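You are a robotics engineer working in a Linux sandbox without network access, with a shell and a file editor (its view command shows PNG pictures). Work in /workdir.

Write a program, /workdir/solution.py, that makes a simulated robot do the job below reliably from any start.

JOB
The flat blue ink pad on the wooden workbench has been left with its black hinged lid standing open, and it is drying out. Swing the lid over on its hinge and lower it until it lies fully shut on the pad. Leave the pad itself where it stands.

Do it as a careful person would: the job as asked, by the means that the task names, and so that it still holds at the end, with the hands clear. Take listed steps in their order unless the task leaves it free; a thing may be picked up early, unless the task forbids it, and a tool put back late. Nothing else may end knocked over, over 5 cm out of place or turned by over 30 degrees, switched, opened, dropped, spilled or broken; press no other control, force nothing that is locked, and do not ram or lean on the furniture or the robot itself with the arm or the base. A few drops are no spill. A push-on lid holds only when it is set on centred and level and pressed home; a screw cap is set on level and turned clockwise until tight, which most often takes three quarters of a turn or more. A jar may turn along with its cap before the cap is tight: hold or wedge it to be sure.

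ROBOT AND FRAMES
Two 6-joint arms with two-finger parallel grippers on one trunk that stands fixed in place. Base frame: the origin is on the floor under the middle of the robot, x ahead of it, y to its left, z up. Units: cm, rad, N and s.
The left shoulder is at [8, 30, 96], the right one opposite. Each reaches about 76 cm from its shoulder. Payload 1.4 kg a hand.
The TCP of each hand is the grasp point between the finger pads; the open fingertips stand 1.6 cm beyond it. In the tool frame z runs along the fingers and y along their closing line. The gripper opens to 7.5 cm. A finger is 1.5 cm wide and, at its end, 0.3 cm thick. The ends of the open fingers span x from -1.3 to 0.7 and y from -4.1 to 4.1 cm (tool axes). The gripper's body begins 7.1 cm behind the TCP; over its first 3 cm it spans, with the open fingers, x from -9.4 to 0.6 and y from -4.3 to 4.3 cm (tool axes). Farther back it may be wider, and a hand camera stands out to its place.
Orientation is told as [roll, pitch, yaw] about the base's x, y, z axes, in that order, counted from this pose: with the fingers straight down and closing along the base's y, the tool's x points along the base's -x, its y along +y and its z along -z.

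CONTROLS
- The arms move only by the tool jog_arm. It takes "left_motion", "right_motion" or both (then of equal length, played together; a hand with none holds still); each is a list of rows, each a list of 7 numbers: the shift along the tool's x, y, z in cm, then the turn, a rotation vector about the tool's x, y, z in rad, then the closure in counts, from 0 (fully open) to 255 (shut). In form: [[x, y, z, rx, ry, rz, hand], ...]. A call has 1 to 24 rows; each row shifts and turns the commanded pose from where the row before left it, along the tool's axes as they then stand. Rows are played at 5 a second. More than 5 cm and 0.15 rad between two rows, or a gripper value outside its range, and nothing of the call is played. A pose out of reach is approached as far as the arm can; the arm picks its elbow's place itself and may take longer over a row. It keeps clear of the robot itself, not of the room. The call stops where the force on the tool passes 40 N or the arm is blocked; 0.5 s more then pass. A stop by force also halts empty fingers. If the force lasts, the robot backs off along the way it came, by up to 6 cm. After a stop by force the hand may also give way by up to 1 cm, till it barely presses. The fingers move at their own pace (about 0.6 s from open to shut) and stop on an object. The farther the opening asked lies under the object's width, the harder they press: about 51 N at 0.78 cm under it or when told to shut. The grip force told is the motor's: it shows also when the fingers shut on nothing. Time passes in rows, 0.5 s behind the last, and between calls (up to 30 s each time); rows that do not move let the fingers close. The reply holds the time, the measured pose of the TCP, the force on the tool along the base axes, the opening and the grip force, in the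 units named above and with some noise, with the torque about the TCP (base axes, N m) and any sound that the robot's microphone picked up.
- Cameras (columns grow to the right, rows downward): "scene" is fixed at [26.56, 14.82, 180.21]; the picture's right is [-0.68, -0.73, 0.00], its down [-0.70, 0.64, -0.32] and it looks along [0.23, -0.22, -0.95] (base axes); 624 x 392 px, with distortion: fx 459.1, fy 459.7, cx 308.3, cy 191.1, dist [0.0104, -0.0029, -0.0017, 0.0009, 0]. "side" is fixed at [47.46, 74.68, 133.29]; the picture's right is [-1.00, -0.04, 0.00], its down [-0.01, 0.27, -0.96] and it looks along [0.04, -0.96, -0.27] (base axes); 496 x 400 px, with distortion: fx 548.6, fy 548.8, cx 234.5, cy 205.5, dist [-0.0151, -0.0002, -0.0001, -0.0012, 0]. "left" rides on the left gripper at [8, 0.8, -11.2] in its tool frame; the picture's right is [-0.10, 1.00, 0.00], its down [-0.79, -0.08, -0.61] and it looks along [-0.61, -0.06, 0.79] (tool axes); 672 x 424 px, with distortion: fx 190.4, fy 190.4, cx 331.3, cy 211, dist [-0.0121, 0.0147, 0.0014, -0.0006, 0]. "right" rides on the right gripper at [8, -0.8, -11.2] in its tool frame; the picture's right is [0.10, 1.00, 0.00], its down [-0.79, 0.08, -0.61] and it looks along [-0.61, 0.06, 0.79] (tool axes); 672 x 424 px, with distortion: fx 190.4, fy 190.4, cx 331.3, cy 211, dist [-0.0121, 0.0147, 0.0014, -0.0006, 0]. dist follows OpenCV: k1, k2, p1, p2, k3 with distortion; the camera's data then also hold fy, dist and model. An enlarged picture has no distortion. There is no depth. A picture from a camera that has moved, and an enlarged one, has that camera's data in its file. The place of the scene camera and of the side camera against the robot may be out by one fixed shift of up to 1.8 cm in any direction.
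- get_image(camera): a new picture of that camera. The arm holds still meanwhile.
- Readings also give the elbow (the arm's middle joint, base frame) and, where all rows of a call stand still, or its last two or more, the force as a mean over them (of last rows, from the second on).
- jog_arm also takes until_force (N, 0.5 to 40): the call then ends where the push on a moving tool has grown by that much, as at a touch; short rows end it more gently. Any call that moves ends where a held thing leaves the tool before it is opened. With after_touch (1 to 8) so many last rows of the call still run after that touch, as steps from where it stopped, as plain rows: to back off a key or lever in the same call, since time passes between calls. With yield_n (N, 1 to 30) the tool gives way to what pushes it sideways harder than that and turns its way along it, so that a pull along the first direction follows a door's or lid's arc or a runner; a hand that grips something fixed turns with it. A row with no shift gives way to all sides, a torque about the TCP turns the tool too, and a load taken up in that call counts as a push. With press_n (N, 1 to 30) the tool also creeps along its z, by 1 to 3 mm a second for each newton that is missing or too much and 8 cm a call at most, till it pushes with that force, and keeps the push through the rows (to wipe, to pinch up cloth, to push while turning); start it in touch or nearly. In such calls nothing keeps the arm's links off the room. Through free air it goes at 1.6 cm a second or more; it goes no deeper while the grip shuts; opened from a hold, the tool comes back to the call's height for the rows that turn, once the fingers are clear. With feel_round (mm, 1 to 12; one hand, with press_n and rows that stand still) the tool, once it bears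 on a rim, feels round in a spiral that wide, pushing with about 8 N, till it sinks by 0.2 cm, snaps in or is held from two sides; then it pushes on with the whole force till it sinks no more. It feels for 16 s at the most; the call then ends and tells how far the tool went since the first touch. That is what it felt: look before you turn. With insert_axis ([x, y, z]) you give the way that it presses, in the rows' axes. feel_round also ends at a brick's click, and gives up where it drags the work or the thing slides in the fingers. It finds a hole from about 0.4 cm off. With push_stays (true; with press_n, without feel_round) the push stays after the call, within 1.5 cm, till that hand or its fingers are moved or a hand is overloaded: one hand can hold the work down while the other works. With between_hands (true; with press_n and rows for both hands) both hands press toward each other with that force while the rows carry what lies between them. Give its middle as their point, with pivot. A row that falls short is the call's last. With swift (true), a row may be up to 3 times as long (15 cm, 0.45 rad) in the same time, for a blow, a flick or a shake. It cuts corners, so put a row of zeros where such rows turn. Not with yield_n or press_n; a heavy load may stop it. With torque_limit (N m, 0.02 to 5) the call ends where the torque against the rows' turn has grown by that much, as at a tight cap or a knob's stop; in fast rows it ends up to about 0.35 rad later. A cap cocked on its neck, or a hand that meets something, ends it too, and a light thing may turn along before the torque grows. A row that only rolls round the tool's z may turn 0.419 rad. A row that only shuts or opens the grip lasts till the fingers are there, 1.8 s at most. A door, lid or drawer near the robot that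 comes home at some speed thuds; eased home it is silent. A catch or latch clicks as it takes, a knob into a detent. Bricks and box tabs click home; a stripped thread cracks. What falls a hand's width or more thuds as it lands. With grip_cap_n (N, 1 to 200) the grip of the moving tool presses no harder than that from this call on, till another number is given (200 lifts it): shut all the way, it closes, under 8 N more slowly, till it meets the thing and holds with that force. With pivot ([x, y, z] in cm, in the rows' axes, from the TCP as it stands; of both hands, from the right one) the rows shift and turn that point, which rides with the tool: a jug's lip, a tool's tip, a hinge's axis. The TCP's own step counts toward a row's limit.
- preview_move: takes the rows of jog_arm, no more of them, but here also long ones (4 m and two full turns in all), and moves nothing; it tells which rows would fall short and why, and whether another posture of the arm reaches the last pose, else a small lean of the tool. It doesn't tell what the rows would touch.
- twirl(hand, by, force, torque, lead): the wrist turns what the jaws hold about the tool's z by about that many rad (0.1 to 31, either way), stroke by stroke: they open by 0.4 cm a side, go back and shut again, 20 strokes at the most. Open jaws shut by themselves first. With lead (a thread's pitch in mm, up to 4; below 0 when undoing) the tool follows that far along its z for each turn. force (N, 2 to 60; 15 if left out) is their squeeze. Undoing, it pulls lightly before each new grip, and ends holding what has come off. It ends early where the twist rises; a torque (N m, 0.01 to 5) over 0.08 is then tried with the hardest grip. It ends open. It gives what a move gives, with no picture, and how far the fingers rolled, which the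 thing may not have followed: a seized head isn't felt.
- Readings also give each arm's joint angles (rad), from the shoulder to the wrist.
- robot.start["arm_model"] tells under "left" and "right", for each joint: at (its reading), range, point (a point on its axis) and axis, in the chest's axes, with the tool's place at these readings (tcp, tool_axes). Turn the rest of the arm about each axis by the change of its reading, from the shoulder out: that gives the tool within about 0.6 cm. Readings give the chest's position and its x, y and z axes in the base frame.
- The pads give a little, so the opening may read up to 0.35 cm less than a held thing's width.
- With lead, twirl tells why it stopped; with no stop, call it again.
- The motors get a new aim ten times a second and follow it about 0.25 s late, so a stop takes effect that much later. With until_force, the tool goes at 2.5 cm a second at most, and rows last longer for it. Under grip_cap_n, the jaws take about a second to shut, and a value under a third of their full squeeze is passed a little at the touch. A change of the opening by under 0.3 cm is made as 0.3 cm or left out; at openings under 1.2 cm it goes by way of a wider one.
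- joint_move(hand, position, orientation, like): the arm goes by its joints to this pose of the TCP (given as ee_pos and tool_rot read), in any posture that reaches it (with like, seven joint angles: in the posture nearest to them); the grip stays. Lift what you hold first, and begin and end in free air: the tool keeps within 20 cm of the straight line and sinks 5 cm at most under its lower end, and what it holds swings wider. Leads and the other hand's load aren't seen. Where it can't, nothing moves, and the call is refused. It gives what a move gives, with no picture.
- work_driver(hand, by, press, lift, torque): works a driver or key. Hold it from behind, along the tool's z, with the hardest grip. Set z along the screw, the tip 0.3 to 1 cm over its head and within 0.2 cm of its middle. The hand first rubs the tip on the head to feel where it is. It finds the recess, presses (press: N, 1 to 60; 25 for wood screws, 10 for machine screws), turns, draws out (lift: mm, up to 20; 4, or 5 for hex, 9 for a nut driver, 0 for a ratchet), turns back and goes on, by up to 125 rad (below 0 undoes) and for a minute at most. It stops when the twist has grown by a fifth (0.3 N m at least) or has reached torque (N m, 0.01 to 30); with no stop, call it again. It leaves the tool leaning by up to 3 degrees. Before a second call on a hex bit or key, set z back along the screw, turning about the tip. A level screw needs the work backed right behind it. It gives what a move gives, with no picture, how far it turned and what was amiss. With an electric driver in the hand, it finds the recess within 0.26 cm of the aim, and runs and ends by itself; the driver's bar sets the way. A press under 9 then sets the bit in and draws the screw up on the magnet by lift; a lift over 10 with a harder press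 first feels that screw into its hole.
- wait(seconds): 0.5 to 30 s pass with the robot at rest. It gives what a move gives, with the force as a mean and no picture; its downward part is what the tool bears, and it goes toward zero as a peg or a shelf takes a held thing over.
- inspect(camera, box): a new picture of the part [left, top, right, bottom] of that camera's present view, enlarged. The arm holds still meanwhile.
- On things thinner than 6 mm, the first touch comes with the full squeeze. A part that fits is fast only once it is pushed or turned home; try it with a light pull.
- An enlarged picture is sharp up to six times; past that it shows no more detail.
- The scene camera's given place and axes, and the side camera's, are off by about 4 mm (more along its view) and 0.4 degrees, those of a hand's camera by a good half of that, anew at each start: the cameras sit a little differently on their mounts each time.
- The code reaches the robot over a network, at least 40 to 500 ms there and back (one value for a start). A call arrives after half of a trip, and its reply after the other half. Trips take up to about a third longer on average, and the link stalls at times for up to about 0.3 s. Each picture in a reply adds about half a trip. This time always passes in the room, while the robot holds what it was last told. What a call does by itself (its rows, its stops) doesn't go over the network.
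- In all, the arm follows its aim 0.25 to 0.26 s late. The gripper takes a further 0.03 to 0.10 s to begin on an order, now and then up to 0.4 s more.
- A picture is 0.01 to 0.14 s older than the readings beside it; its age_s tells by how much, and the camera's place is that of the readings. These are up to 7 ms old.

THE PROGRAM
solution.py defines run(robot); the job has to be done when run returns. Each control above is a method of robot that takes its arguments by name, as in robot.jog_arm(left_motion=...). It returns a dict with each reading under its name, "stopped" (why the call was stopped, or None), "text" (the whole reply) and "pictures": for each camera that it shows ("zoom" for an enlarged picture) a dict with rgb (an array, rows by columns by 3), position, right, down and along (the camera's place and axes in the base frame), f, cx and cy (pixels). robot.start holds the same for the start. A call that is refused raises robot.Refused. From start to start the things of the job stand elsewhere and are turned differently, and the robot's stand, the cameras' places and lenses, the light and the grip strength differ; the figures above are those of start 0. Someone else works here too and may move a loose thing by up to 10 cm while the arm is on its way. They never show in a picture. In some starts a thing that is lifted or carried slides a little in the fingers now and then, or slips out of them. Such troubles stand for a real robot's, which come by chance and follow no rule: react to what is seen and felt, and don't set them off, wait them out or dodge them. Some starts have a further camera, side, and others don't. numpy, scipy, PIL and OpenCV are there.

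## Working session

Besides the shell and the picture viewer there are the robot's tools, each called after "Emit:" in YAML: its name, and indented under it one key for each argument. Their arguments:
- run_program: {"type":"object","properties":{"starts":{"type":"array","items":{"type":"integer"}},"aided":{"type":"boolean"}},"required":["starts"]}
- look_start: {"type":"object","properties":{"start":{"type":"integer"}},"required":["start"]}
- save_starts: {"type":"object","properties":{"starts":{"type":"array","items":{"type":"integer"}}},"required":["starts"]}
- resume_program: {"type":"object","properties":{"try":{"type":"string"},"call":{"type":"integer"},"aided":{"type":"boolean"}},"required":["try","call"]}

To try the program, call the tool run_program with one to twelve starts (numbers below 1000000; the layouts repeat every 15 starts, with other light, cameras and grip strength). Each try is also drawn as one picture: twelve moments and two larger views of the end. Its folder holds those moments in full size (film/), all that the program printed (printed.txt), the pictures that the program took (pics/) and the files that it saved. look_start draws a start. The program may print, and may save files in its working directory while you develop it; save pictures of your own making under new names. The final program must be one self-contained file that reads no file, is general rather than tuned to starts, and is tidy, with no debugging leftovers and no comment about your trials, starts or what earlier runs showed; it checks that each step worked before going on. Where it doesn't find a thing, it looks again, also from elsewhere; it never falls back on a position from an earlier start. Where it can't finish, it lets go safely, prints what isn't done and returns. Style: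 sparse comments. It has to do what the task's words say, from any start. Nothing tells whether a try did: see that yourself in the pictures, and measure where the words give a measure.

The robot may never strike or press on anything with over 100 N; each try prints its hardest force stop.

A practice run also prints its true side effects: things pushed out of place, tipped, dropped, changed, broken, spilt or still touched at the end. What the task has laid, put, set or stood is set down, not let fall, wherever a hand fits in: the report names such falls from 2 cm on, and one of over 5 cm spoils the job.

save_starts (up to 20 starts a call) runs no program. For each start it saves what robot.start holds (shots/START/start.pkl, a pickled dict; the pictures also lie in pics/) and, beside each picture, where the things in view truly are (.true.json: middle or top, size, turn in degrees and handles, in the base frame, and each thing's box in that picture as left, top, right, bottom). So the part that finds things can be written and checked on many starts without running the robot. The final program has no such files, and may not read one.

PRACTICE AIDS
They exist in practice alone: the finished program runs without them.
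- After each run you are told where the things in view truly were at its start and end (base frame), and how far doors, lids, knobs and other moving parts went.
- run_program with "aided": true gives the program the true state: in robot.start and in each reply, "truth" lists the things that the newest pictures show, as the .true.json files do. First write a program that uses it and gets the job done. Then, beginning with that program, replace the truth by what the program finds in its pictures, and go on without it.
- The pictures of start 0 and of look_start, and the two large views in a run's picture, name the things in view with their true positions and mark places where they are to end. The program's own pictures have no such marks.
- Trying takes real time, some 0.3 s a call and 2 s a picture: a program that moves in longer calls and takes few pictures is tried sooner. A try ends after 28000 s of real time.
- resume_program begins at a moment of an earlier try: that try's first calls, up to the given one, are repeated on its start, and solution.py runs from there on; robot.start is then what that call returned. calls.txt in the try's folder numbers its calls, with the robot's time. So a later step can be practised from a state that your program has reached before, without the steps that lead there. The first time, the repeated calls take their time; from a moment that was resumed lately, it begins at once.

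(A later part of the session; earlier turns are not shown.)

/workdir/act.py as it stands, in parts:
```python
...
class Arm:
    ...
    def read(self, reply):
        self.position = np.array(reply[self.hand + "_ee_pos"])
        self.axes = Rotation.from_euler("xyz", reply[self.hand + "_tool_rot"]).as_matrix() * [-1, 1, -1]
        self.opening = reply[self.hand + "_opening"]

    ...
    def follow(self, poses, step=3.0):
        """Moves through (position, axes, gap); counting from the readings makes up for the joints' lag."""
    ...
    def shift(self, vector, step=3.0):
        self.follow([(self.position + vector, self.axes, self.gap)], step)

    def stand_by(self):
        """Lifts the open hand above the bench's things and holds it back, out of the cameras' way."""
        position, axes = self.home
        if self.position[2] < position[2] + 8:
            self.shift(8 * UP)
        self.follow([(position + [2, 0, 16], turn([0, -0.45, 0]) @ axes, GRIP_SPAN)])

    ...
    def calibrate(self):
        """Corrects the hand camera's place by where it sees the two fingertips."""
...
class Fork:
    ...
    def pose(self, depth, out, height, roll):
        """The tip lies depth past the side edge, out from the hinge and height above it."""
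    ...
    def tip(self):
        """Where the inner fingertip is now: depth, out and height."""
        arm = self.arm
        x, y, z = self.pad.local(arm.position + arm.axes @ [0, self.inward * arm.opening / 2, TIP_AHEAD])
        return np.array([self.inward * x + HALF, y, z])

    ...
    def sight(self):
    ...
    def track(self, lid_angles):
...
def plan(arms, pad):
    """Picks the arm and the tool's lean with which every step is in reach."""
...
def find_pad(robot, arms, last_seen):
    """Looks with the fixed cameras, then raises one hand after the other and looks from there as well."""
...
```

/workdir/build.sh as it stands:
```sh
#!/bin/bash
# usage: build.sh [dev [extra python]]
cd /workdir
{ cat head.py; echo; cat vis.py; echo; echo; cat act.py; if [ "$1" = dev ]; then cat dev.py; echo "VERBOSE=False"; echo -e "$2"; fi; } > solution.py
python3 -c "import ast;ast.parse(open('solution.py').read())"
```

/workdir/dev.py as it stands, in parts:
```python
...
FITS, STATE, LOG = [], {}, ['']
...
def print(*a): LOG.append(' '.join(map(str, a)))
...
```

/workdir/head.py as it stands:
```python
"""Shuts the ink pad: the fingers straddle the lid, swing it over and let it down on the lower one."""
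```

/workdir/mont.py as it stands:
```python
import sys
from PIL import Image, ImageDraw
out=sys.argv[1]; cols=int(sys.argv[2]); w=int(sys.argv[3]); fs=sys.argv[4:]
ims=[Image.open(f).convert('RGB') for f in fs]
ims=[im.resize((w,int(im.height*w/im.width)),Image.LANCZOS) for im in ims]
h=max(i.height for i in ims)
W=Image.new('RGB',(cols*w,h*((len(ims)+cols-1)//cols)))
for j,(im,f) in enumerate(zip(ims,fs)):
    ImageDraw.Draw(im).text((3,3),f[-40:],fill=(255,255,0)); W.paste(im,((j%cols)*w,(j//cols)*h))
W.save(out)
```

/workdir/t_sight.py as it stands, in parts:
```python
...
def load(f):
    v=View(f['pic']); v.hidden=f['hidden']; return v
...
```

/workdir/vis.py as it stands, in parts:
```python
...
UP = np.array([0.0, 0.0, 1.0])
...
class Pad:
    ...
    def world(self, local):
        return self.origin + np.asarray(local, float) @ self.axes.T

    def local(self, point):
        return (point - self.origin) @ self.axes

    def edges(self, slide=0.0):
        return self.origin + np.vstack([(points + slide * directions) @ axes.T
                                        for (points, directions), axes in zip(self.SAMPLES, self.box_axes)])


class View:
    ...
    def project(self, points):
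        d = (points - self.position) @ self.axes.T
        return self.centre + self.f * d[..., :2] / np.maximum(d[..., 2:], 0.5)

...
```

```bash
cd /workdir && f(){ sed -e 's/   mv tip//' -e 's/(\[//' -e 's/, 90.7\]//' | cut -c1-${1:-80}; }; tail -36 runs/011_start6/log.txt | f | head -32; echo; cat runs/011_start9/log.txt | f 110| awk '/fit|Set|!!|cal/ || NR%3==0'
```

```text
fit7 [62.86 -9.21 91.88] rot [ 1.  -2.3  0.1] ang 65.1 true 65.1 sh 0.80 tip [1.
 [1.49 5.24 2.55] gap 3.3 rel 0.43 rest 35.1 lid 35.2 63.0, -6.4, 180.0) 
fit8 [62.8  -9.07 91.75] rot [ 1.  -2.5 -0. ] ang 35.9 true 35.2 sh 0.78 tip [1.
 [1.55 5.23 2.69] gap 3.3 rel 0.49 rest 36.6 lid 34.5 63.0, -6.4, 180.0) 
 [1.48 5.34 2.65] gap 3.3 rel 0.56 rest 35.3 lid 33.3 63.0, -6.4, 180.0) 
 [1.42 5.49 2.59] gap 3.3 rel 0.58 rest 33.7 lid 31.7 63.0, -6.4, 180.0) 
 [1.27 5.54 2.33] gap 3.3 rel 0.54 rest 30.7 lid 28.4 63.0, -6.4, 180.0) 
 [1.27 5.54 2.28] gap 3.3 rel 0.49 rest 30.3 lid 28.3 63.0, -6.4, 180.0) 
 [1.2  5.71 2.22] gap 3.3 rel 0.53 rest 28.6 lid 27.2 63.0, -6.4, 180.0) 
 [0.97 5.83 1.93] gap 3.3 rel 0.55 rest 24.4 lid 23.5 63.0, -6.4, 180.0) 
fit9 [62.83 -8.93 91.72] rot [ 0.7 -2.8 -0.5] ang 23.9 true 23.3 sh 0.72 tip [0.
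 [0.86 5.58 1.82] gap 3.3 rel 0.64 rest 23.6 lid 21.8 63.0, -6.4, -180.0) 
 [0.79 5.64 1.62] gap 3.6 rel 0.52 rest 21.3 lid 19.8 63.0, -6.4, -180.0) 
 [0.68 5.66 1.41] gap 3.6 rel 0.47 rest 18.5 lid 17.7 63.0, -6.4, -180.0) 
fit10 [62.86 -8.84 91.76] rot [ 0.8 -3.3 -0.5] ang 17.7 true 17.7 sh 0.78 tip [0
 [0.64 5.59 1.38] gap 3.9 rel 0.49 rest 18.2 lid 17.6 63.0, -6.4, -180.0) 
 [0.64 5.63 1.37] gap 4.3 rel 0.47 rest 18.0 lid 17.6 63.0, -6.4, -180.0) 
 [0.65 5.74 1.37] gap 4.6 rel 0.45 rest 17.7 lid 17.0 63.0, -6.4, -180.0) 
 [0.64 5.76 1.34] gap 4.9 rel 0.42 rest 17.4 lid 16.9 63.0, -6.4, -180.0) 
 [0.67 5.8  1.33] gap 5.2 rel 0.35 rest 17.4 lid 16.8 63.0, -6.4, -180.0) 
 [0.65 5.83 1.35] gap 5.2 rel 0.41 rest 17.2 lid 16.8 63.0, -6.4, -180.0) 
 [0.64 5.87 1.35] gap 5.5 rel 0.40 rest 17.1 lid 16.7 63.0, -6.4, -180.0) 
 [0.65 5.89 1.34] gap 5.8 rel 0.37 rest 17.0 lid 16.5 63.0, -6.4, -180.0) 
 [0.65 5.89 1.34] gap 5.8 rel 0.37 rest 17.0 lid 16.5 63.0, -6.4, 180.0) 
 [0.64 5.89 1.35] gap 5.8 rel 0.40 rest 17.1 lid 16.5 63.0, -6.3, 180.0) 
 [0.73 5.91 1.38] gap 6.2 rel 0.26 rest 17.9 lid 16.3 63.0, -6.3, 180.0) 
 [0.66 6.04 1.38] gap 6.2 rel 0.38 rest 17.0 lid 16.2 63.0, -6.3, 180.0) 
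 [0.63 6.08 1.34] gap 6.5 rel 0.40 rest 16.4 lid 15.9 63.0, -6.3, 180.0) 
 [0.61 6.1  1.31] gap 6.8 rel 0.38 rest 15.9 lid 15.7 63.0, -6.3, 180.0) 
 [0.6  6.1  1.32] gap 6.8 rel 0.40 rest 15.9 lid 15.8 63.0, -6.3, 180.0) 
 [0.58 6.16 1.33] gap 7.1 rel 0.42 rest 15.8 lid 15.6 63.0, -6.3, 180.0) 
 [0.59 6.19 1.31] gap 7.4 rel 0.38 rest 15.6 lid 15.5 63.0, -6.3, 180.0) 

fit0 [63.68 -9.71 90.15] rot [ 0.1 -0.2  0.1] ang 92.5 true 92.2 sh 0.74 tip  2.7s
plan right 55 [1. 0. 0.]
cal 7.5 [ 0.24 -0.17  0.09]
fit1 [63.39 -9.84 90.55] rot [ 1.5  0.1 -0.3] ang 92.4 true 92.2 sh 0.88 tip [-6.02  3.04  9.59] 0.9s
fit2 [ 63.12 -10.11  90.72] rot [ 1.4  0.2 -1.2] ang 92.3 true 92.2 sh 0.82 tip [-2.62  1.37  6.23] 0.7s
fit3 [ 63.14 -10.12  90.75] rot [ 1.4  0.1 -1.2] ang 92.3 true 92.2 sh 0.81 tip [-1.3   0.93  5.03] 0.7s
fit4 [ 63.14 -10.05  90.79] rot [ 1.3  0.2 -1.2] ang 92.4 true 92.2 sh 0.81 tip [2.06 1.18 5.66] 0.7s
fit5 [62.99 -9.8  90.72] rot [ 1.4  0.2 -1. ] ang 87.9 true 87.8 sh 0.80 tip [2.21 2.27 5.19] 1.1s
fit6 [62.98 -9.84 90.63] rot [ 1.5 -0.1 -0.9] ang 63.8 true 63.8 sh 0.79 tip [1.67 4.16 3.89] 1.1s
fit7 [63.04 -9.82 90.5 ] rot [ 1.3 -0.3 -1.1] ang 38.0 true 37.4 sh 0.79 tip [1.54 5.16 3.01] 1.0s
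 [1.4  5.22 2.61] gap 3.3 rel 0.63 rest 35.2 lid 32.8 63.0, -6.4, 180.0) 
 [1.11 5.51 2.23] gap 3.3 rel 0.67 rest 29.0 lid 27.0 63.0, -6.4, 180.0) 
fit8 [63.12 -9.67 90.47] rot [ 1.  -1.  -1.6] ang 25.6 true 25.1 sh 0.71 tip [0.86 5.41 2.2 ] 1.0s
 [0.87 5.42 2.11] gap 3.3 rel 0.93 rest 26.9 lid 24.5 63.0, -6.4, 180.0) 
 [0.73 5.49 1.85] gap 3.3 rel 0.86 rest 23.4 lid 21.7 63.0, -6.4, 180.0) 
fit9 [63.24 -9.58 90.44] rot [ 0.7 -1.3 -1.5] ang 19.8 true 19.2 sh 0.72 tip [0.58 5.33 1.62] 1.0s
 [0.58 5.39 1.57] gap 3.3 rel 0.80 rest 20.2 lid 18.9 63.0, -6.4, -180.0) 
 [0.69 5.48 1.53] gap 3.9 rel 0.55 rest 20.3 lid 18.9 63.0, -6.4, -180.0) 
 [0.69 5.55 1.54] gap 4.2 rel 0.53 rest 20.1 lid 18.7 63.0, -6.4, 180.0) 
 [0.64 5.58 1.52] gap 4.2 rel 0.55 rest 19.5 lid 18.5 63.0, -6.4, 180.0) 
 [0.6  5.68 1.47] gap 4.2 rel 0.52 rest 18.5 lid 18.2 63.0, -6.3, 180.0) 
 [0.51 5.9  1.46] gap 4.2 rel 0.63 rest 17.2 lid 17.1 63.0, -6.3, 180.0) 
 [0.42 6.13 1.41] gap 4.6 rel 0.71 rest 15.6 lid 15.8 63.0, -6.3, 180.0) 
 [0.43 6.19 1.44] gap 4.8 rel 0.70 rest 15.7 lid 15.7 63.0, -6.3, 180.0) 
 [0.42 6.25 1.4 ] gap 4.8 rel 0.65 rest 15.2 lid 15.5 63.0, -6.3, 180.0) 
 [0.43 6.37 1.37] gap 5.8 rel 0.57 rest 14.7 lid 15.2 63.0, -6.2, 179.0) 
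 [0.33 6.63 1.37] gap 6.5 rel 0.75 rest 13.6 lid 14.2 63.0, -6.2, 179.0) 
 [0.32 6.66 1.39] gap 6.5 rel 0.78 rest 13.6 lid 14.2 63.0, -6.2, 179.0) 
 [0.29 6.73 1.36] gap 6.5 rel 0.79 rest 13.1 lid 14.1 63.0, -6.1, 179.0) 
 [0.28 6.79 1.35] gap 6.5 rel 0.80 rest 12.9 lid 14.1 63.0, -6.1, 179.0) 
 [0.28 6.81 1.36] gap 6.5 rel 0.81 rest 12.9 lid 14.1 63.0, -6.1, 179.0) 
 [0.27 6.86 1.34] gap 6.5 rel 0.80 rest 12.6 lid 14.0 63.0, -6.1, 179.0) 
 [0.26 6.9  1.32] gap 6.5 rel 0.79 rest 12.3 lid 14.0 62.9, -6.0, 178.0) 
 [0.24 6.94 1.31] gap 6.5 rel 0.81 rest 12.0 lid 14.0 62.9, -6.0, 178.0) 
Setback: the finger does not come out from under the lid.
   !! jog_arm ['heard: thud']
Setback: the arm fell short of its pose.
fit10 [63.55 -9.6  90.21] rot [-0.1 -0.1 -1.7] ang -2.1 true -0.0 sh 0.51 tip  0.6s
fit11 [ 62.88 -10.11  93.67] rot [-0.3 -0.2 -1.7] ang -0.9 true -0.0 sh 0.74 tip  0.6s
```

View /workdir/runs/011_start9/film.png

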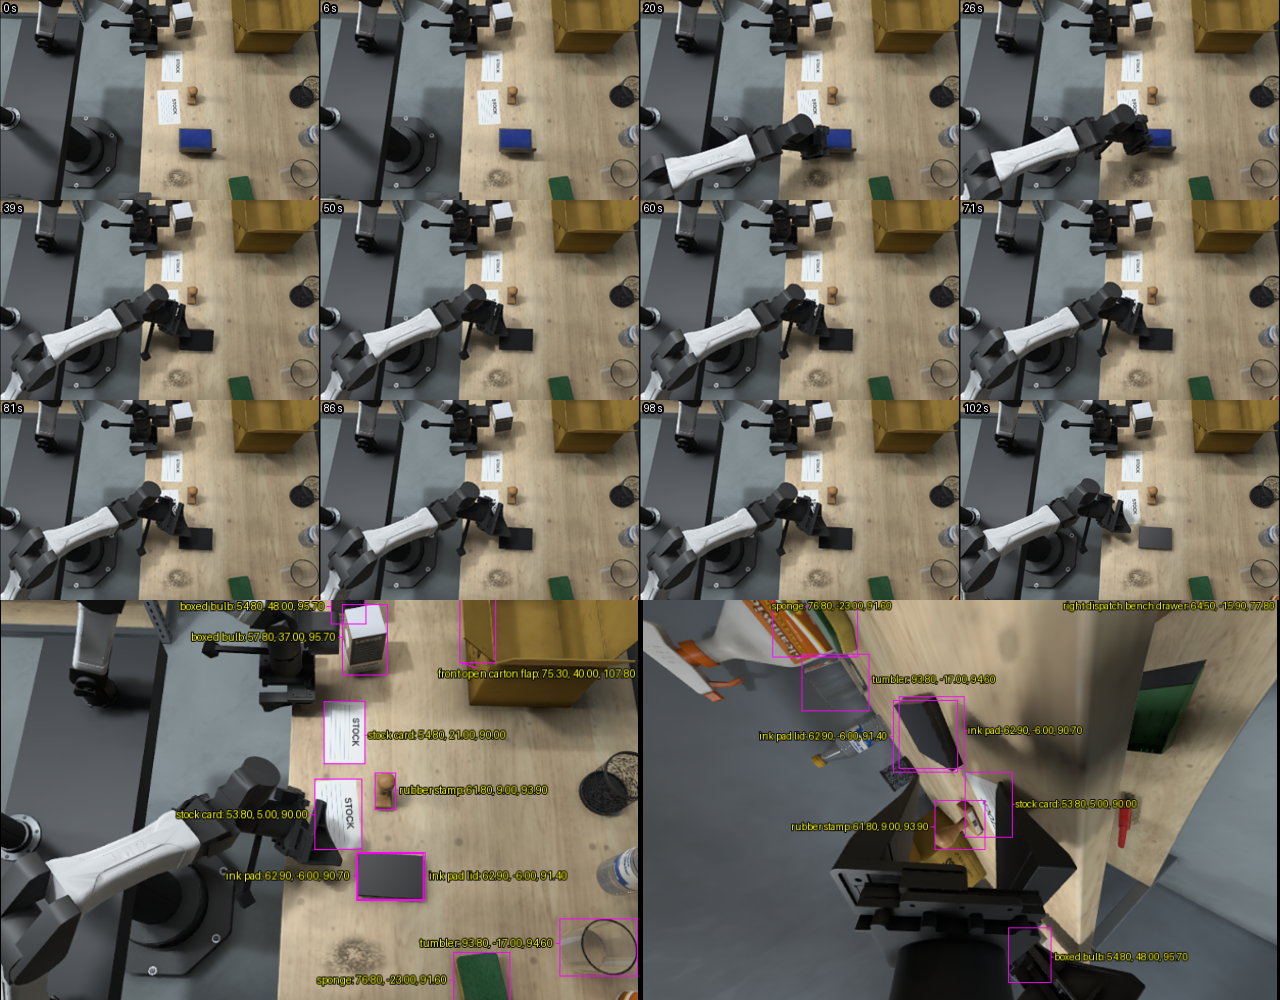

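```bash
cd /workdir && ls runs/011_start9; sed -n '30,50p' runs/011_start9/calls.txt | cut -c1-140; tail -8 runs/011_start9/calls.txt | cut -c1-200; cat > solution.py <<'E'
import cv2, numpy as np
def run(robot):
    r=robot.wait(seconds=0.5); print(r['text'])
    for name,cam,box in (('a','side',[20,130,420,400]),('b','scene',[250,150,470,300]),('c','right',[0,0,672,424])):
        z=robot.inspect(camera=cam,box=box)['pictures']['zoom']; cv2.imwrite(name+'.png',z['rgb'][...,::-1])
E
```

```text
calls.txt
film
film.png
fits.pkl
log.txt
pics
printed.txt
solution.py
30 38.2 s jog_arm
31 39.0 s jog_arm
32 39.8 s jog_arm
33 40.6 s jog_arm
34 41.4 s jog_arm
35 42.5 s wait
36 42.5 s inspect
37 44.4 s jog_arm
38 45.2 s jog_arm
39 46.0 s jog_arm
40 46.8 s jog_arm
41 47.6 s jog_arm
42 48.4 s jog_arm
43 49.5 s wait
44 49.6 s inspect
45 51.5 s jog_arm
46 52.3 s jog_arm
47 53.1 s jog_arm
48 53.9 s jog_arm
49 54.7 s jog_arm
50 56.0 s jog_arm
96 96.0 s jog_arm
97 96.9 s jog_arm
98 97.8 s jog_arm
99 98.6 s jog_arm
100 101.4 s jog_arm
101 101.5 s get_image
102 101.6 s inspect
103 102.4 s inspect
```

Emit:
resume_program:
  try: "runs/011_start9"
  call: 62

```text
start 9: the program ran to its end; ended at 68 s after 4 calls; force stops 0; side effects: ink pad is still touched; ink pad lid is still touched; picture: runs/012_start9/film.png
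truly, at the start (base frame, cm): ink pad lid middle [63.0, -10.7, 94.4], turned to 92.2 degrees (shut 0.0, open 180.0); stock card middle [54.8, 21.0, 90.0], turned -90.0 degrees; boxed bulb middle [57.8, 37.0, 95.7], turned -77.0 degrees; boxed bulb middle [54.8, 48.0, 95.7], turned -90.0 degrees; stock card middle [53.8, 5.0, 90.0], turned -85.0 degrees; right dispatch bench drawer middle [64.5, -15.9, 77.8], slid to 0.0 (shut 0.0, open 41.5); rubber stamp middle [61.8, 9.0, 93.9], turned -90.0 degrees; ink pad middle [63.0, -6.4, 90.7], turned -180.0 degrees; boxed bulb middle [56.8, 60.0, 95.7], turned -78.0 degrees; desk fan speed dial middle [67.3, -52.0, 94.7], turned to 0.0 degrees (shut 0.0, open 120.0); sponge middle [76.8, -23.0, 91.6]; front open carton flap middle [75.3, 40.0, 107.8], turned to 135.0 degrees (shut 0.0, open 150.0); desk fan middle [74.3, -52.0, 109.9], turned -90.0 degrees
truly, at the end (base frame, cm): ink pad lid middle [63.0, -6.7, 92.4], turned to 17.0 degrees (shut 0.0, open 180.0); ink pad middle [63.0, -6.3, 90.7], turned 180.0 degrees; stock card middle [53.8, 5.0, 90.0], turned -85.0 degrees; rubber stamp middle [61.8, 9.0, 93.9], turned -90.0 degrees; stock card middle [54.8, 21.0, 90.0], turned -90.0 degrees; boxed bulb middle [57.8, 37.0, 95.7], turned -77.0 degrees; right dispatch bench drawer middle [64.5, -15.9, 77.8], slid to 0.0 (shut 0.0, open 41.5); boxed bulb middle [54.8, 48.0, 95.7], turned -90.0 degrees; sponge middle [76.8, -23.0, 91.6]; boxed bulb middle [56.8, 60.0, 95.7], turned -78.0 degrees; tumbler middle [93.8, -17.0, 94.6], turned 180.0 degrees; front open carton flap middle [75.3, 40.0, 107.8], turned to 135.0 degrees (shut 0.0, open 150.0); water bottle middle [100.8, -5.0, 100.6], turned -110.0 degrees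; right open carton flap middle [87.8, 25.1, 108.2], turned to 118.0 degrees (shut 0.0, open 150.0)
truly, parts that move: ink pad lid turns from 0 (shut) to 180 (open) degrees: 92.2 at the start, 17 to 92.2 on the way, 17 at the end; right dispatch bench drawer slides from 0 (shut) to 415 (open) mm: 0 at the start, 0 to 0 on the way, 0 at the end; desk fan speed dial turns from 0 (shut) to 120 (open) degrees: 0 at the start, 0 to 0 on the way, 0 at the end; front open carton flap turns from 0 (shut) to 150 (open) degrees: 135 at the start, 135 to 135 on the way, 135 at the end; right open carton flap turns from 0 (shut) to 150 (open) degrees: 118 at the start, 118 to 118 on the way, 118 at the end
time_s: 67.3
left_ee_pos: [39.74, 30.3, 88.64]
left_tool_rot: [0.005, -0.002, 0.0]
left_contact_force: [-0.6, 0.3, -0.9]
left_mean force: [-0.01, 0.12, -0.33]
left_ft_torque: [0.01, 0.01, 0.02]
left_opening: 7.5
left_grip_force: 0.0
left_joint angles: [-0.005, 0.464, 0.0, 1.623, 1.051, 1.576, -0.005]
left_elbow: [19.78, 30.12, 119.6]
right_ee_pos: [57.91, -4.53, 94.3]
right_tool_rot: [-0.983, -0.413, 1.278]
right_contact_force: [2.3, 0.6, 5.1]
right_mean force: [2.16, -0.24, 3.94]
right_ft_torque: [-0.13, 0.04, -0.06]
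right_opening: 4.25
right_grip_force: 0.1
right_joint angles: [0.654, 0.693, 0.0, 1.414, 0.117, 2.149, -0.691]
right_elbow: [21.0, -18.5, 116.3]
chest position: [-0.01, -0.02, 96.0]
chest axes: [[1.0, 0.0, 0.0], [0.0, 1.0, 0.0], [0.0, 0.0, 1.0]]
```

```bash
cd /workdir && ls runs/012_start9 && python3 mont.py m.png 3 640 runs/012_start9/a.png runs/012_start9/b.png runs/012_start9/c.png
```

```text
a.png
b.png
c.png
calls.txt
film
film.png
pics
printed.txt
solution.py
```

View /workdir/m.png

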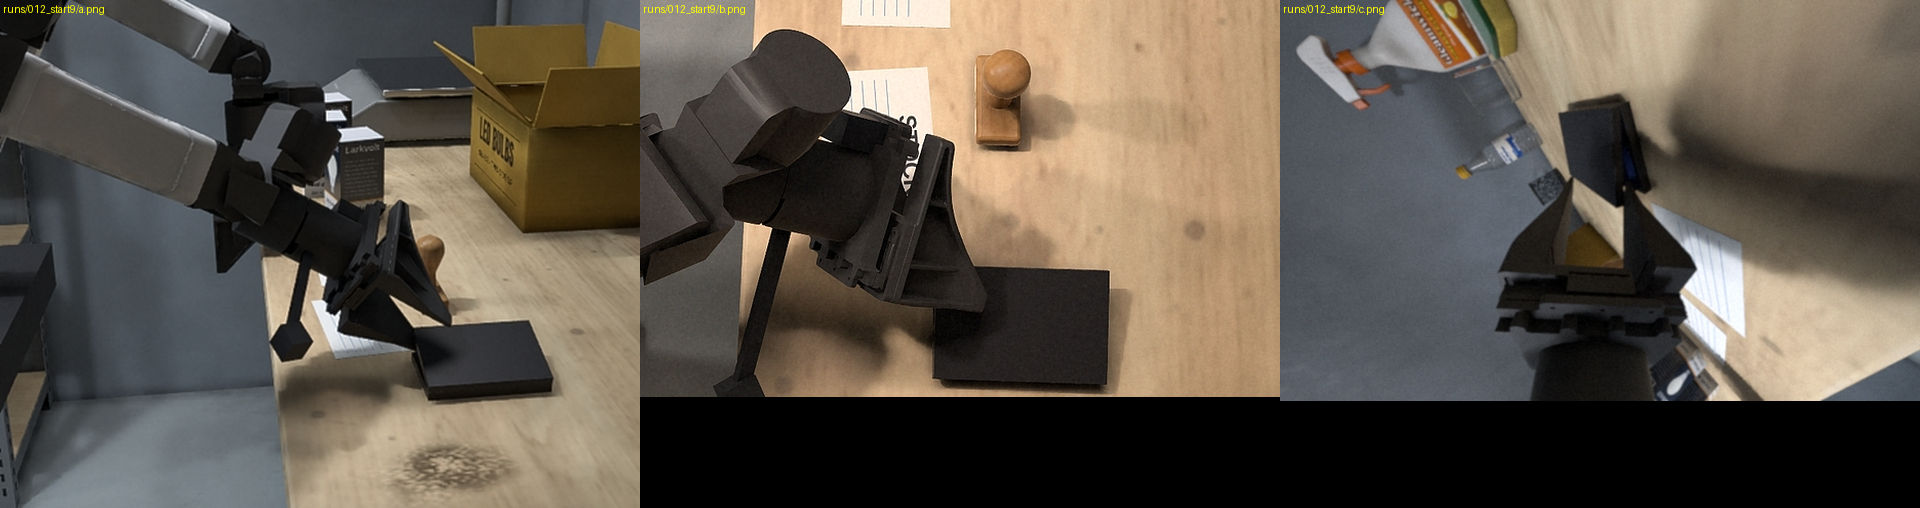

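```bash
cd /workdir && cat > t_z.py <<'E'
import sys,pickle
exec(open('head.py').read()+open('vis.py').read())
np.set_printoptions(precision=2,suppress=True)
ims=[]
for a in sys.argv[1:]:
    d,i=a.split(':'); F=pickle.load(open(f'runs/{d}/fits.pkl','rb')); f=F[int(i)]; v=View(f['pic']); p=Pad(*f['pad'])
    c=v.project(p.world([-5.2,5.3,0.8])); w=110
    im=cv2.warpAffine(v.rgb,np.float32([[2.8,0,2.8*(w-c[0])],[0,2.8,2.8*(w*0.8-c[1])]]),(616,500),flags=cv2.INTER_CUBIC)
    im=(255*np.clip(im/130,0,1)**0.7).astype(np.uint8).copy()
    for q in v.project(p.edges()): 
        cv2.circle(im,(int(2.8*(q[0]+w-c[0])),int(2.8*(q[1]+w*0.8-c[1]))),1,(255,0,0),-1)
    M=np.array([[0.10,1.00,0],[-0.79,0.08,-0.61],[-0.61,0.06,0.79]]); A=p.axes.T@v.axes.T@M
    cv2.putText(im,f"{a} lid {f['true']}",(5,18),0,.55,(255,0,255),2); ims.append(im)
    print(a,'x',A[:,0],'y',A[:,1],'z',A[:,2],'cam',p.local(v.position))
while len(ims)%3: ims.append(ims[0]*0)
cv2.imwrite('m.png',np.vstack([np.hstack(ims[k:k+3]) for k in range(0,len(ims),3)])[...,::-1])
E
python3 t_z.py 011_start6:10 010_start6:14 011_start9:9 010_start7:10 011_start11:9 010_start0:9
```

```text
011_start6:10 x [-0.24 -0.91 -0.36] y [-0.54  0.43 -0.73] z [ 0.81  0.01 -0.59] cam [-15.8   -3.06   8.07]
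010_start6:14 x [-0.21 -0.93 -0.31] y [-0.54  0.37 -0.76] z [ 0.82  0.01 -0.57] cam [-14.78  -3.36   9.39]
011_start9:9 x [-0.24 -0.9  -0.36] y [-0.54  0.44 -0.72] z [ 0.81  0.02 -0.59] cam [-15.76  -3.5    7.93]
010_start7:10 x [-0.21 -0.93 -0.3 ] y [-0.54  0.37 -0.76] z [ 0.81 -0.   -0.58] cam [-14.65  -2.63   9.08]
011_start11:9 x [-0.25 -0.91 -0.35] y [-0.54  0.43 -0.73] z [ 0.8   0.01 -0.59] cam [-15.67  -3.02   8.32]
010_start0:9 x [-0.21 -0.93 -0.32] y [-0.54  0.38 -0.76] z [ 0.82  0.01 -0.57] cam [-15.32  -3.51   8.53]
```

View /workdir/m.png

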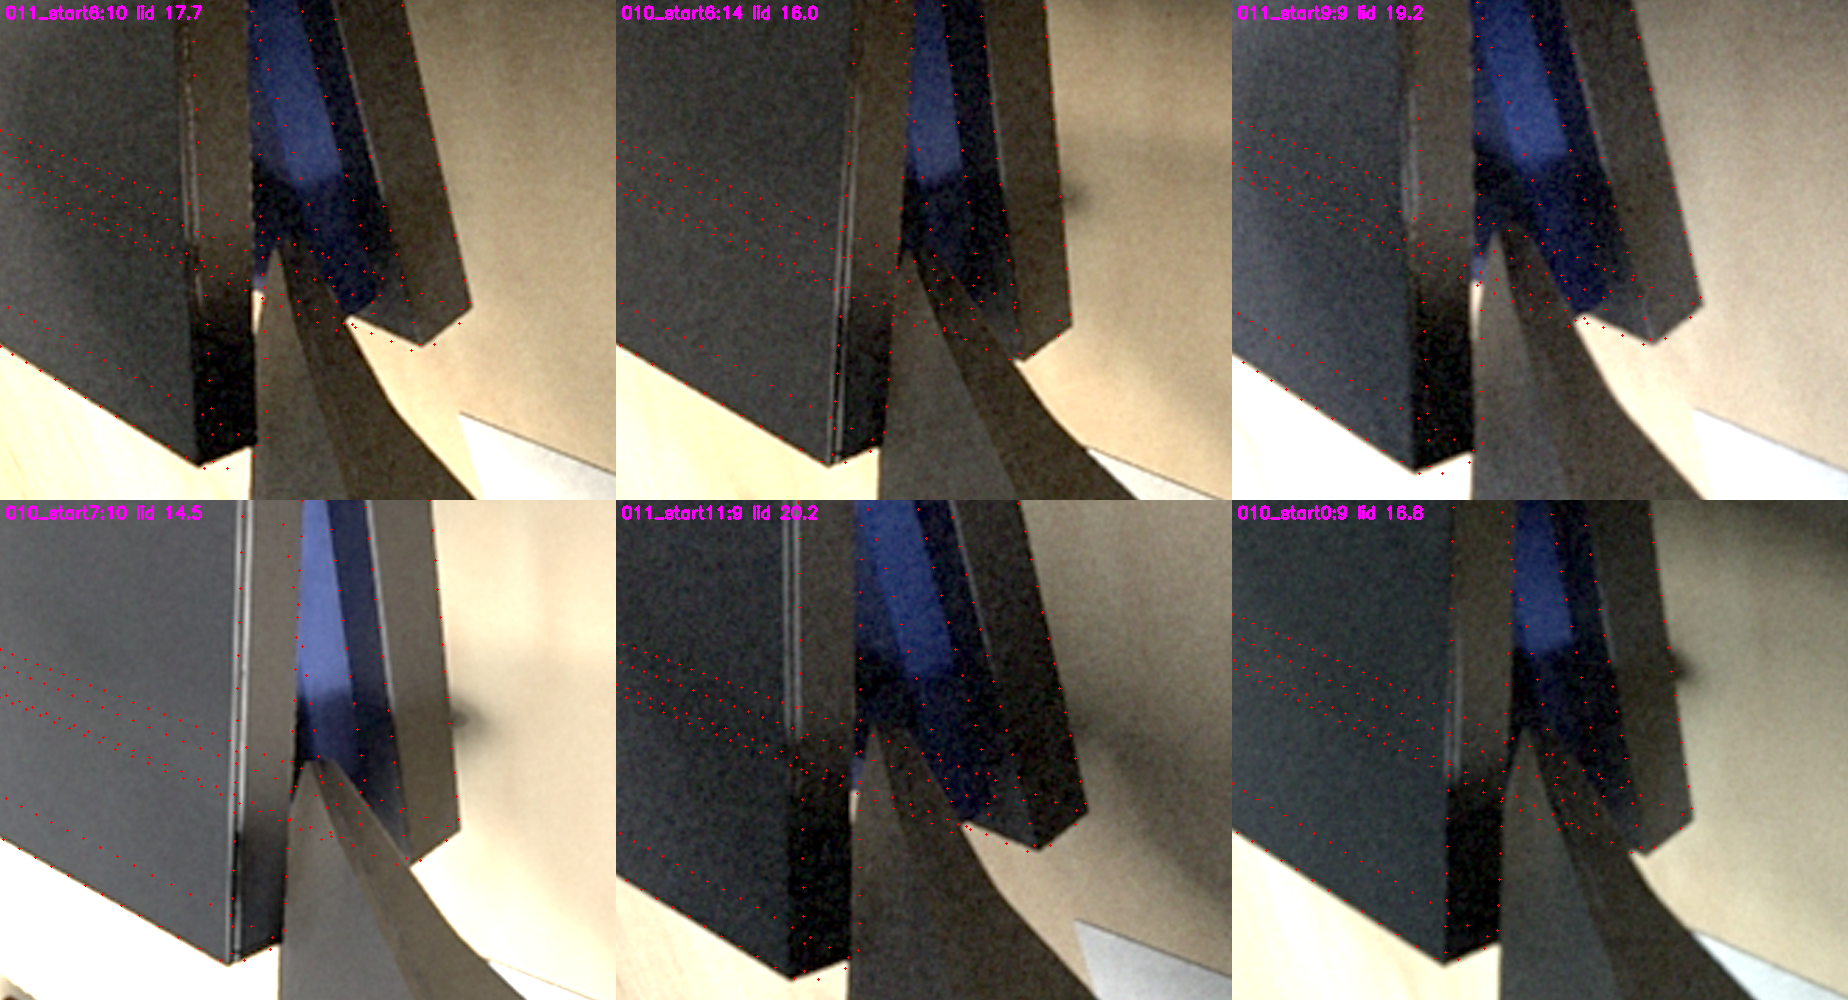

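```bash
cd /workdir && ls runs/012_start9/pics && python3 - <<'E'
import cv2,numpy as np
a=cv2.imread('runs/012_start9/a.png'); c=cv2.imread('runs/012_start9/c.png'); print(a.shape,c.shape)
def g(im): return (255*np.clip(im/200.,0,1)**0.6).astype(np.uint8)
A=cv2.resize(g(a[140:320,190:380]),None,fx=4.5,fy=4.5,interpolation=cv2.INTER_CUBIC); C=cv2.resize(g(c[170:350,290:480]),None,fx=4.5,fy=4.5,interpolation=cv2.INTER_CUBIC)
cv2.imwrite('m.png',np.hstack([A,C]))
E
```

```text
076_zoom.json
076_zoom.png
077_zoom.json
077_zoom.png
078_zoom.json
078_zoom.png
(394, 496, 3) (422, 672, 3)
```

View /workdir/m.png

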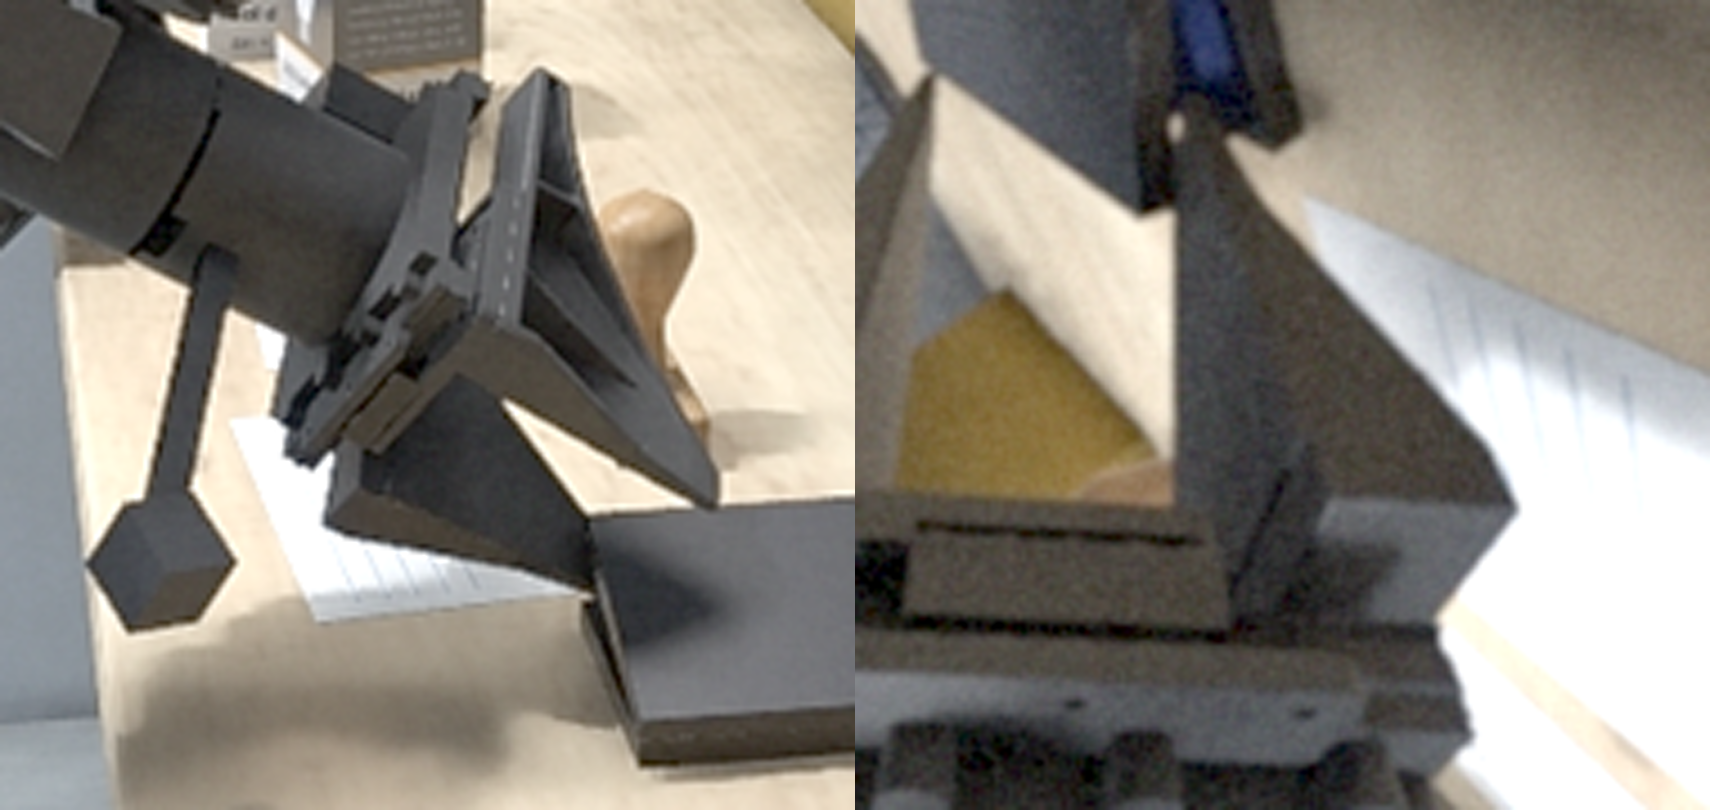

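```bash
cd /workdir && python3 - <<'E'
import pickle
for s in (0,1,2,6,7,9,10,11):
    p=pickle.load(open(f'shots/{s}/start.pkl','rb'))['pictures']; print(s,p['side']['position'],p['scene']['position'])
E
grep -n inspect runs/011_start6/calls.txt | tail -4; cat > solution.py <<'E'
import cv2, numpy as np
def run(robot):
    for k,g in enumerate((3.6,3.95,4.3,4.65,5.0,5.7,6.4,7.1)):
        r=robot.jog_arm(right_motion=[[0,0,0,0,0,0,int(255*(1-g/7.5))]]*4)
        print(g,r['right_ee_pos'],r['right_tool_rot'],r['right_opening'],'F',r.get('right_mean force'),r['right_ft_torque'],r['right_grip_force'],[t['now'] for t in r['truth'] if t['name']=='ink pad lid'])
        if k in (0,4,7):
            z=robot.inspect(camera='right',box=[300,150,412,220])['pictures']['zoom']; cv2.imwrite(f'h{k}.png',z['rgb'][...,::-1])
            p=robot.get_image(camera='side')['pictures']['side']; d=np.array([p['right'],p['down'],p['along']])@(np.array([57,-4.5,92])-p['position'])
            u,v=int(p['cx']+p['f']*d[0]/d[2]),int(p['cy']+p['f']*d[1]/d[2])
            z=robot.inspect(camera='side',box=[u-50,v-40,u+50,v+40])['pictures']['zoom']; cv2.imwrite(f's{k}.png',z['rgb'][...,::-1])
E
```

```text
0 [ 47.46  74.68 133.29] [ 26.56  14.82 180.21]
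1 [ 76.92  72.04 126.06] [ 38.07  11.6  183.25]
2 [ 50.45 -76.8  126.99] [ 24.82  -1.49 181.03]
6 [ 40.46 -75.21 129.43] [ 28.83  13.34 217.44]
7 [ 50.56  73.49 135.53] [ 46.53   7.96 184.64]
9 [ 41.96 -75.17 130.27] [ 51.63 -23.46 181.81]
10 [ 43.13 -75.74 127.99] [ 40.41   8.   184.28]
11 [  29.78 -107.77  137.04] [ 35.88   9.06 219.01]
30:30 50.4 s inspect
39:39 62.1 s inspect
44:44 69.4 s inspect
65:65 104.9 s inspect
```

Emit:
resume_program:
  try: "runs/011_start6"
  call: 44
  aided: true

```text
start 6: the program ran to its end; ended at 91 s after 17 calls; force stops 0; side effects: ink pad is still touched; ink pad lid is still touched; picture: runs/013_start6/film.png
truly, at the start (base frame, cm): ink pad lid middle [63.0, -10.7, 94.4], turned to 92.2 degrees (shut 0.0, open 180.0); stock card middle [54.8, 21.0, 90.0], turned -90.0 degrees; boxed bulb middle [57.8, 37.0, 95.7], turned -77.0 degrees; boxed bulb middle [54.8, 48.0, 95.7], turned -90.0 degrees; stock card middle [53.8, 5.0, 90.0], turned -85.0 degrees; right dispatch bench drawer middle [64.5, -15.9, 77.8], slid to 0.0 (shut 0.0, open 41.5); ink pad middle [63.0, -6.4, 90.7], turned -180.0 degrees; rubber stamp middle [73.8, 25.3, 93.9], turned -90.0 degrees; boxed bulb middle [56.8, 60.0, 95.7], turned -78.0 degrees; desk fan speed dial middle [67.3, -52.0, 94.7], turned to 0.0 degrees (shut 0.0, open 120.0); sponge middle [76.8, -23.0, 91.6]; front open carton flap middle [75.3, 40.0, 107.8], turned to 135.0 degrees (shut 0.0, open 150.0); desk fan middle [74.3, -52.0, 109.9], turned -90.0 degrees
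truly, at the end (base frame, cm): ink pad lid middle [63.0, -6.6, 92.4], turned to 15.9 degrees (shut 0.0, open 180.0); ink pad middle [63.0, -6.3, 90.7], turned 180.0 degrees; stock card middle [53.8, 5.0, 90.0], turned -85.0 degrees; stock card middle [54.8, 21.0, 90.0], turned -90.0 degrees; boxed bulb middle [57.8, 37.0, 95.7], turned -77.0 degrees; right dispatch bench drawer middle [64.5, -15.9, 77.8], slid to 0.0 (shut 0.0, open 41.5); boxed bulb middle [54.8, 48.0, 95.7], turned -90.0 degrees; sponge middle [76.8, -23.0, 91.6]; rubber stamp middle [73.8, 25.3, 93.9], turned -90.0 degrees; boxed bulb middle [56.8, 60.0, 95.7], turned -78.0 degrees; tumbler middle [93.8, -17.0, 94.6], turned 180.0 degrees; front open carton flap middle [75.3, 40.0, 107.8], turned to 135.0 degrees (shut 0.0, open 150.0); water bottle middle [100.8, -5.0, 100.6], turned -110.0 degrees; right open carton flap middle [87.8, 25.1, 108.2], turned to 118.0 degrees (shut 0.0, open 150.0); pen pot middle [100.8, 10.0, 94.9], turned 180.0 degrees; lid middle [100.8, -5.0, 111.0], turned -110.0 degrees
truly, parts that move: ink pad lid turns from 0 (shut) to 180 (open) degrees: 92.2 at the start, 15.9 to 92.2 on the way, 15.9 at the end; right dispatch bench drawer slides from 0 (shut) to 415 (open) mm: 0 at the start, 0 to 0 on the way, 0 at the end; desk fan speed dial turns from 0 (shut) to 120 (open) degrees: 0 at the start, 0 to 0 on the way, 0 at the end; front open carton flap turns from 0 (shut) to 150 (open) degrees: 135 at the start, 135 to 135 on the way, 135 at the end; right open carton flap turns from 0 (shut) to 150 (open) degrees: 118 at the start, 118 to 118 on the way, 118 at the end
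3.6 [57.5, -4.05, 95.14] [-0.948, -0.389, 1.323] 3.61 F [1.51, 1.1, 1.25] [-0.04, 0.13, 0.06] 0.0 [17.7]
3.95 [57.58, -4.11, 95.3] [-0.955, -0.393, 1.318] 4.03 F [-1.09, -1.43, 0.47] [-0.03, 0.02, 0.03] 0.1 [17.6]
4.3 [57.63, -4.1, 95.39] [-0.96, -0.393, 1.318] 4.29 F [-1.32, -2.02, 0.42] [-0.01, -0.01, 0.0] 0.1 [17.3]
4.65 [57.75, -4.15, 95.55] [-0.967, -0.396, 1.319] 4.71 F [0.84, 0.37, 1.37] [-0.03, 0.01, -0.03] 0.0 [17.1]
5.0 [57.81, -4.16, 95.64] [-0.972, -0.396, 1.32] 4.98 F [-0.22, -0.74, 0.94] [0.05, 0.0, -0.05] 0.0 [17.0]
5.7 [57.93, -4.17, 95.91] [-0.979, -0.402, 1.316] 5.66 F [0.23, -0.33, 0.98] [-0.03, -0.06, -0.05] 0.2 [16.5]
6.4 [58.05, -4.21, 96.15] [-0.99, -0.405, 1.319] 6.38 F [2.12, 1.12, 1.63] [-0.08, -0.02, -0.03] 0.1 [16.0]
7.1 [58.19, -4.29, 96.4] [-0.997, -0.407, 1.316] 7.07 F [-0.41, -1.72, 1.04] [-0.03, -0.06, -0.01] 0.0 [15.9]
```

```bash
cd /workdir && python3 - <<'E'
import cv2,numpy as np
def g(n):
    im=cv2.imread(f'runs/013_start6/{n}.png'); im=(255*np.clip(im/170.,0,1)**0.6).astype(np.uint8); return cv2.resize(im,(620,int(620*im.shape[0]/im.shape[1])))
cv2.imwrite('m.png',np.vstack([np.hstack([g(c+k) for k in '047']) for c in 'hs']))
E
```

```text
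(no output)
```

View /workdir/m.png

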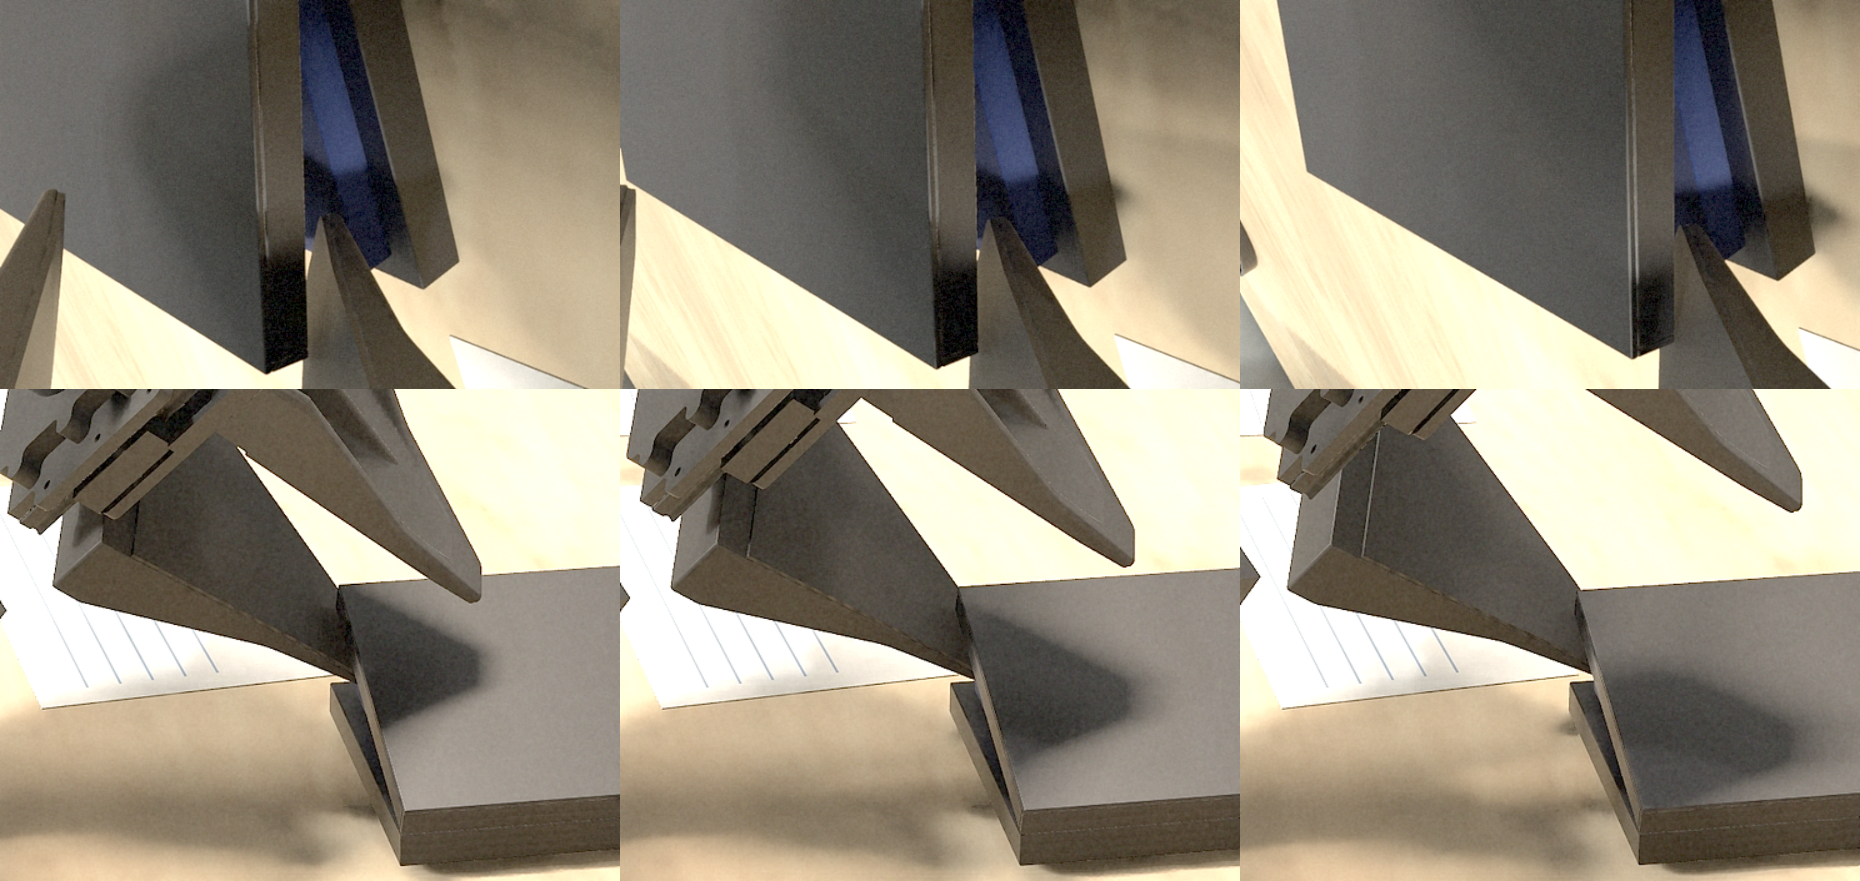

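```bash
cd /workdir && cat > exp.py <<'E'
def _run(robot):
    arms = [Arm(robot, hand) for hand in ("right", "left")]
    pad = find_pad(robot, arms, []); f = plan(arms, pad); arm = f.arm
    arm.stand_by(); arm.calibrate(); f.sight()
    arm.follow([f.pose(-3, 5.4, 4, 0.45)]); f.track([f.pad.angle])
    for roll, rel in ((26, 0.7), (26, 0.45), (26, 0.2), (26, -0.1), (26, -0.8), (20, 0.45), (20, 0.2), (20, -0.8), (5, 0.2), (5, -0.8)):
        Z = 1.9; X = (Z - rel) / 1.43
        arm.follow([f.pose(X, 5.4, 3.2, np.radians(roll))])
        for k in range(7):
            g = f.pose(X, 5.4, Z, np.radians(roll)); d = g[0] - arm.position
            if np.linalg.norm(d) < 0.12: break
            arm.follow([(arm.position + d * 0.7, g[1], g[2])])
        f.track([f.pad.angle]); tr = [f.tip()]
        for k in range(6):
            arm.follow([(arm.position, arm.axes, arm.gap + 0.68)]); tr.append(f.tip())
        print('PROBE', roll, 'rel %.2f' % (tr[0][2] - 1.43 * tr[0][0]), ' '.join('(%.2f %.2f)' % (t[0], t[2]) for t in tr), STATE['pad'])
        arm.shift(2 * UP)
    print('end')
E
./build.sh dev "$(cat exp.py)"
```

```text
(no output)
```

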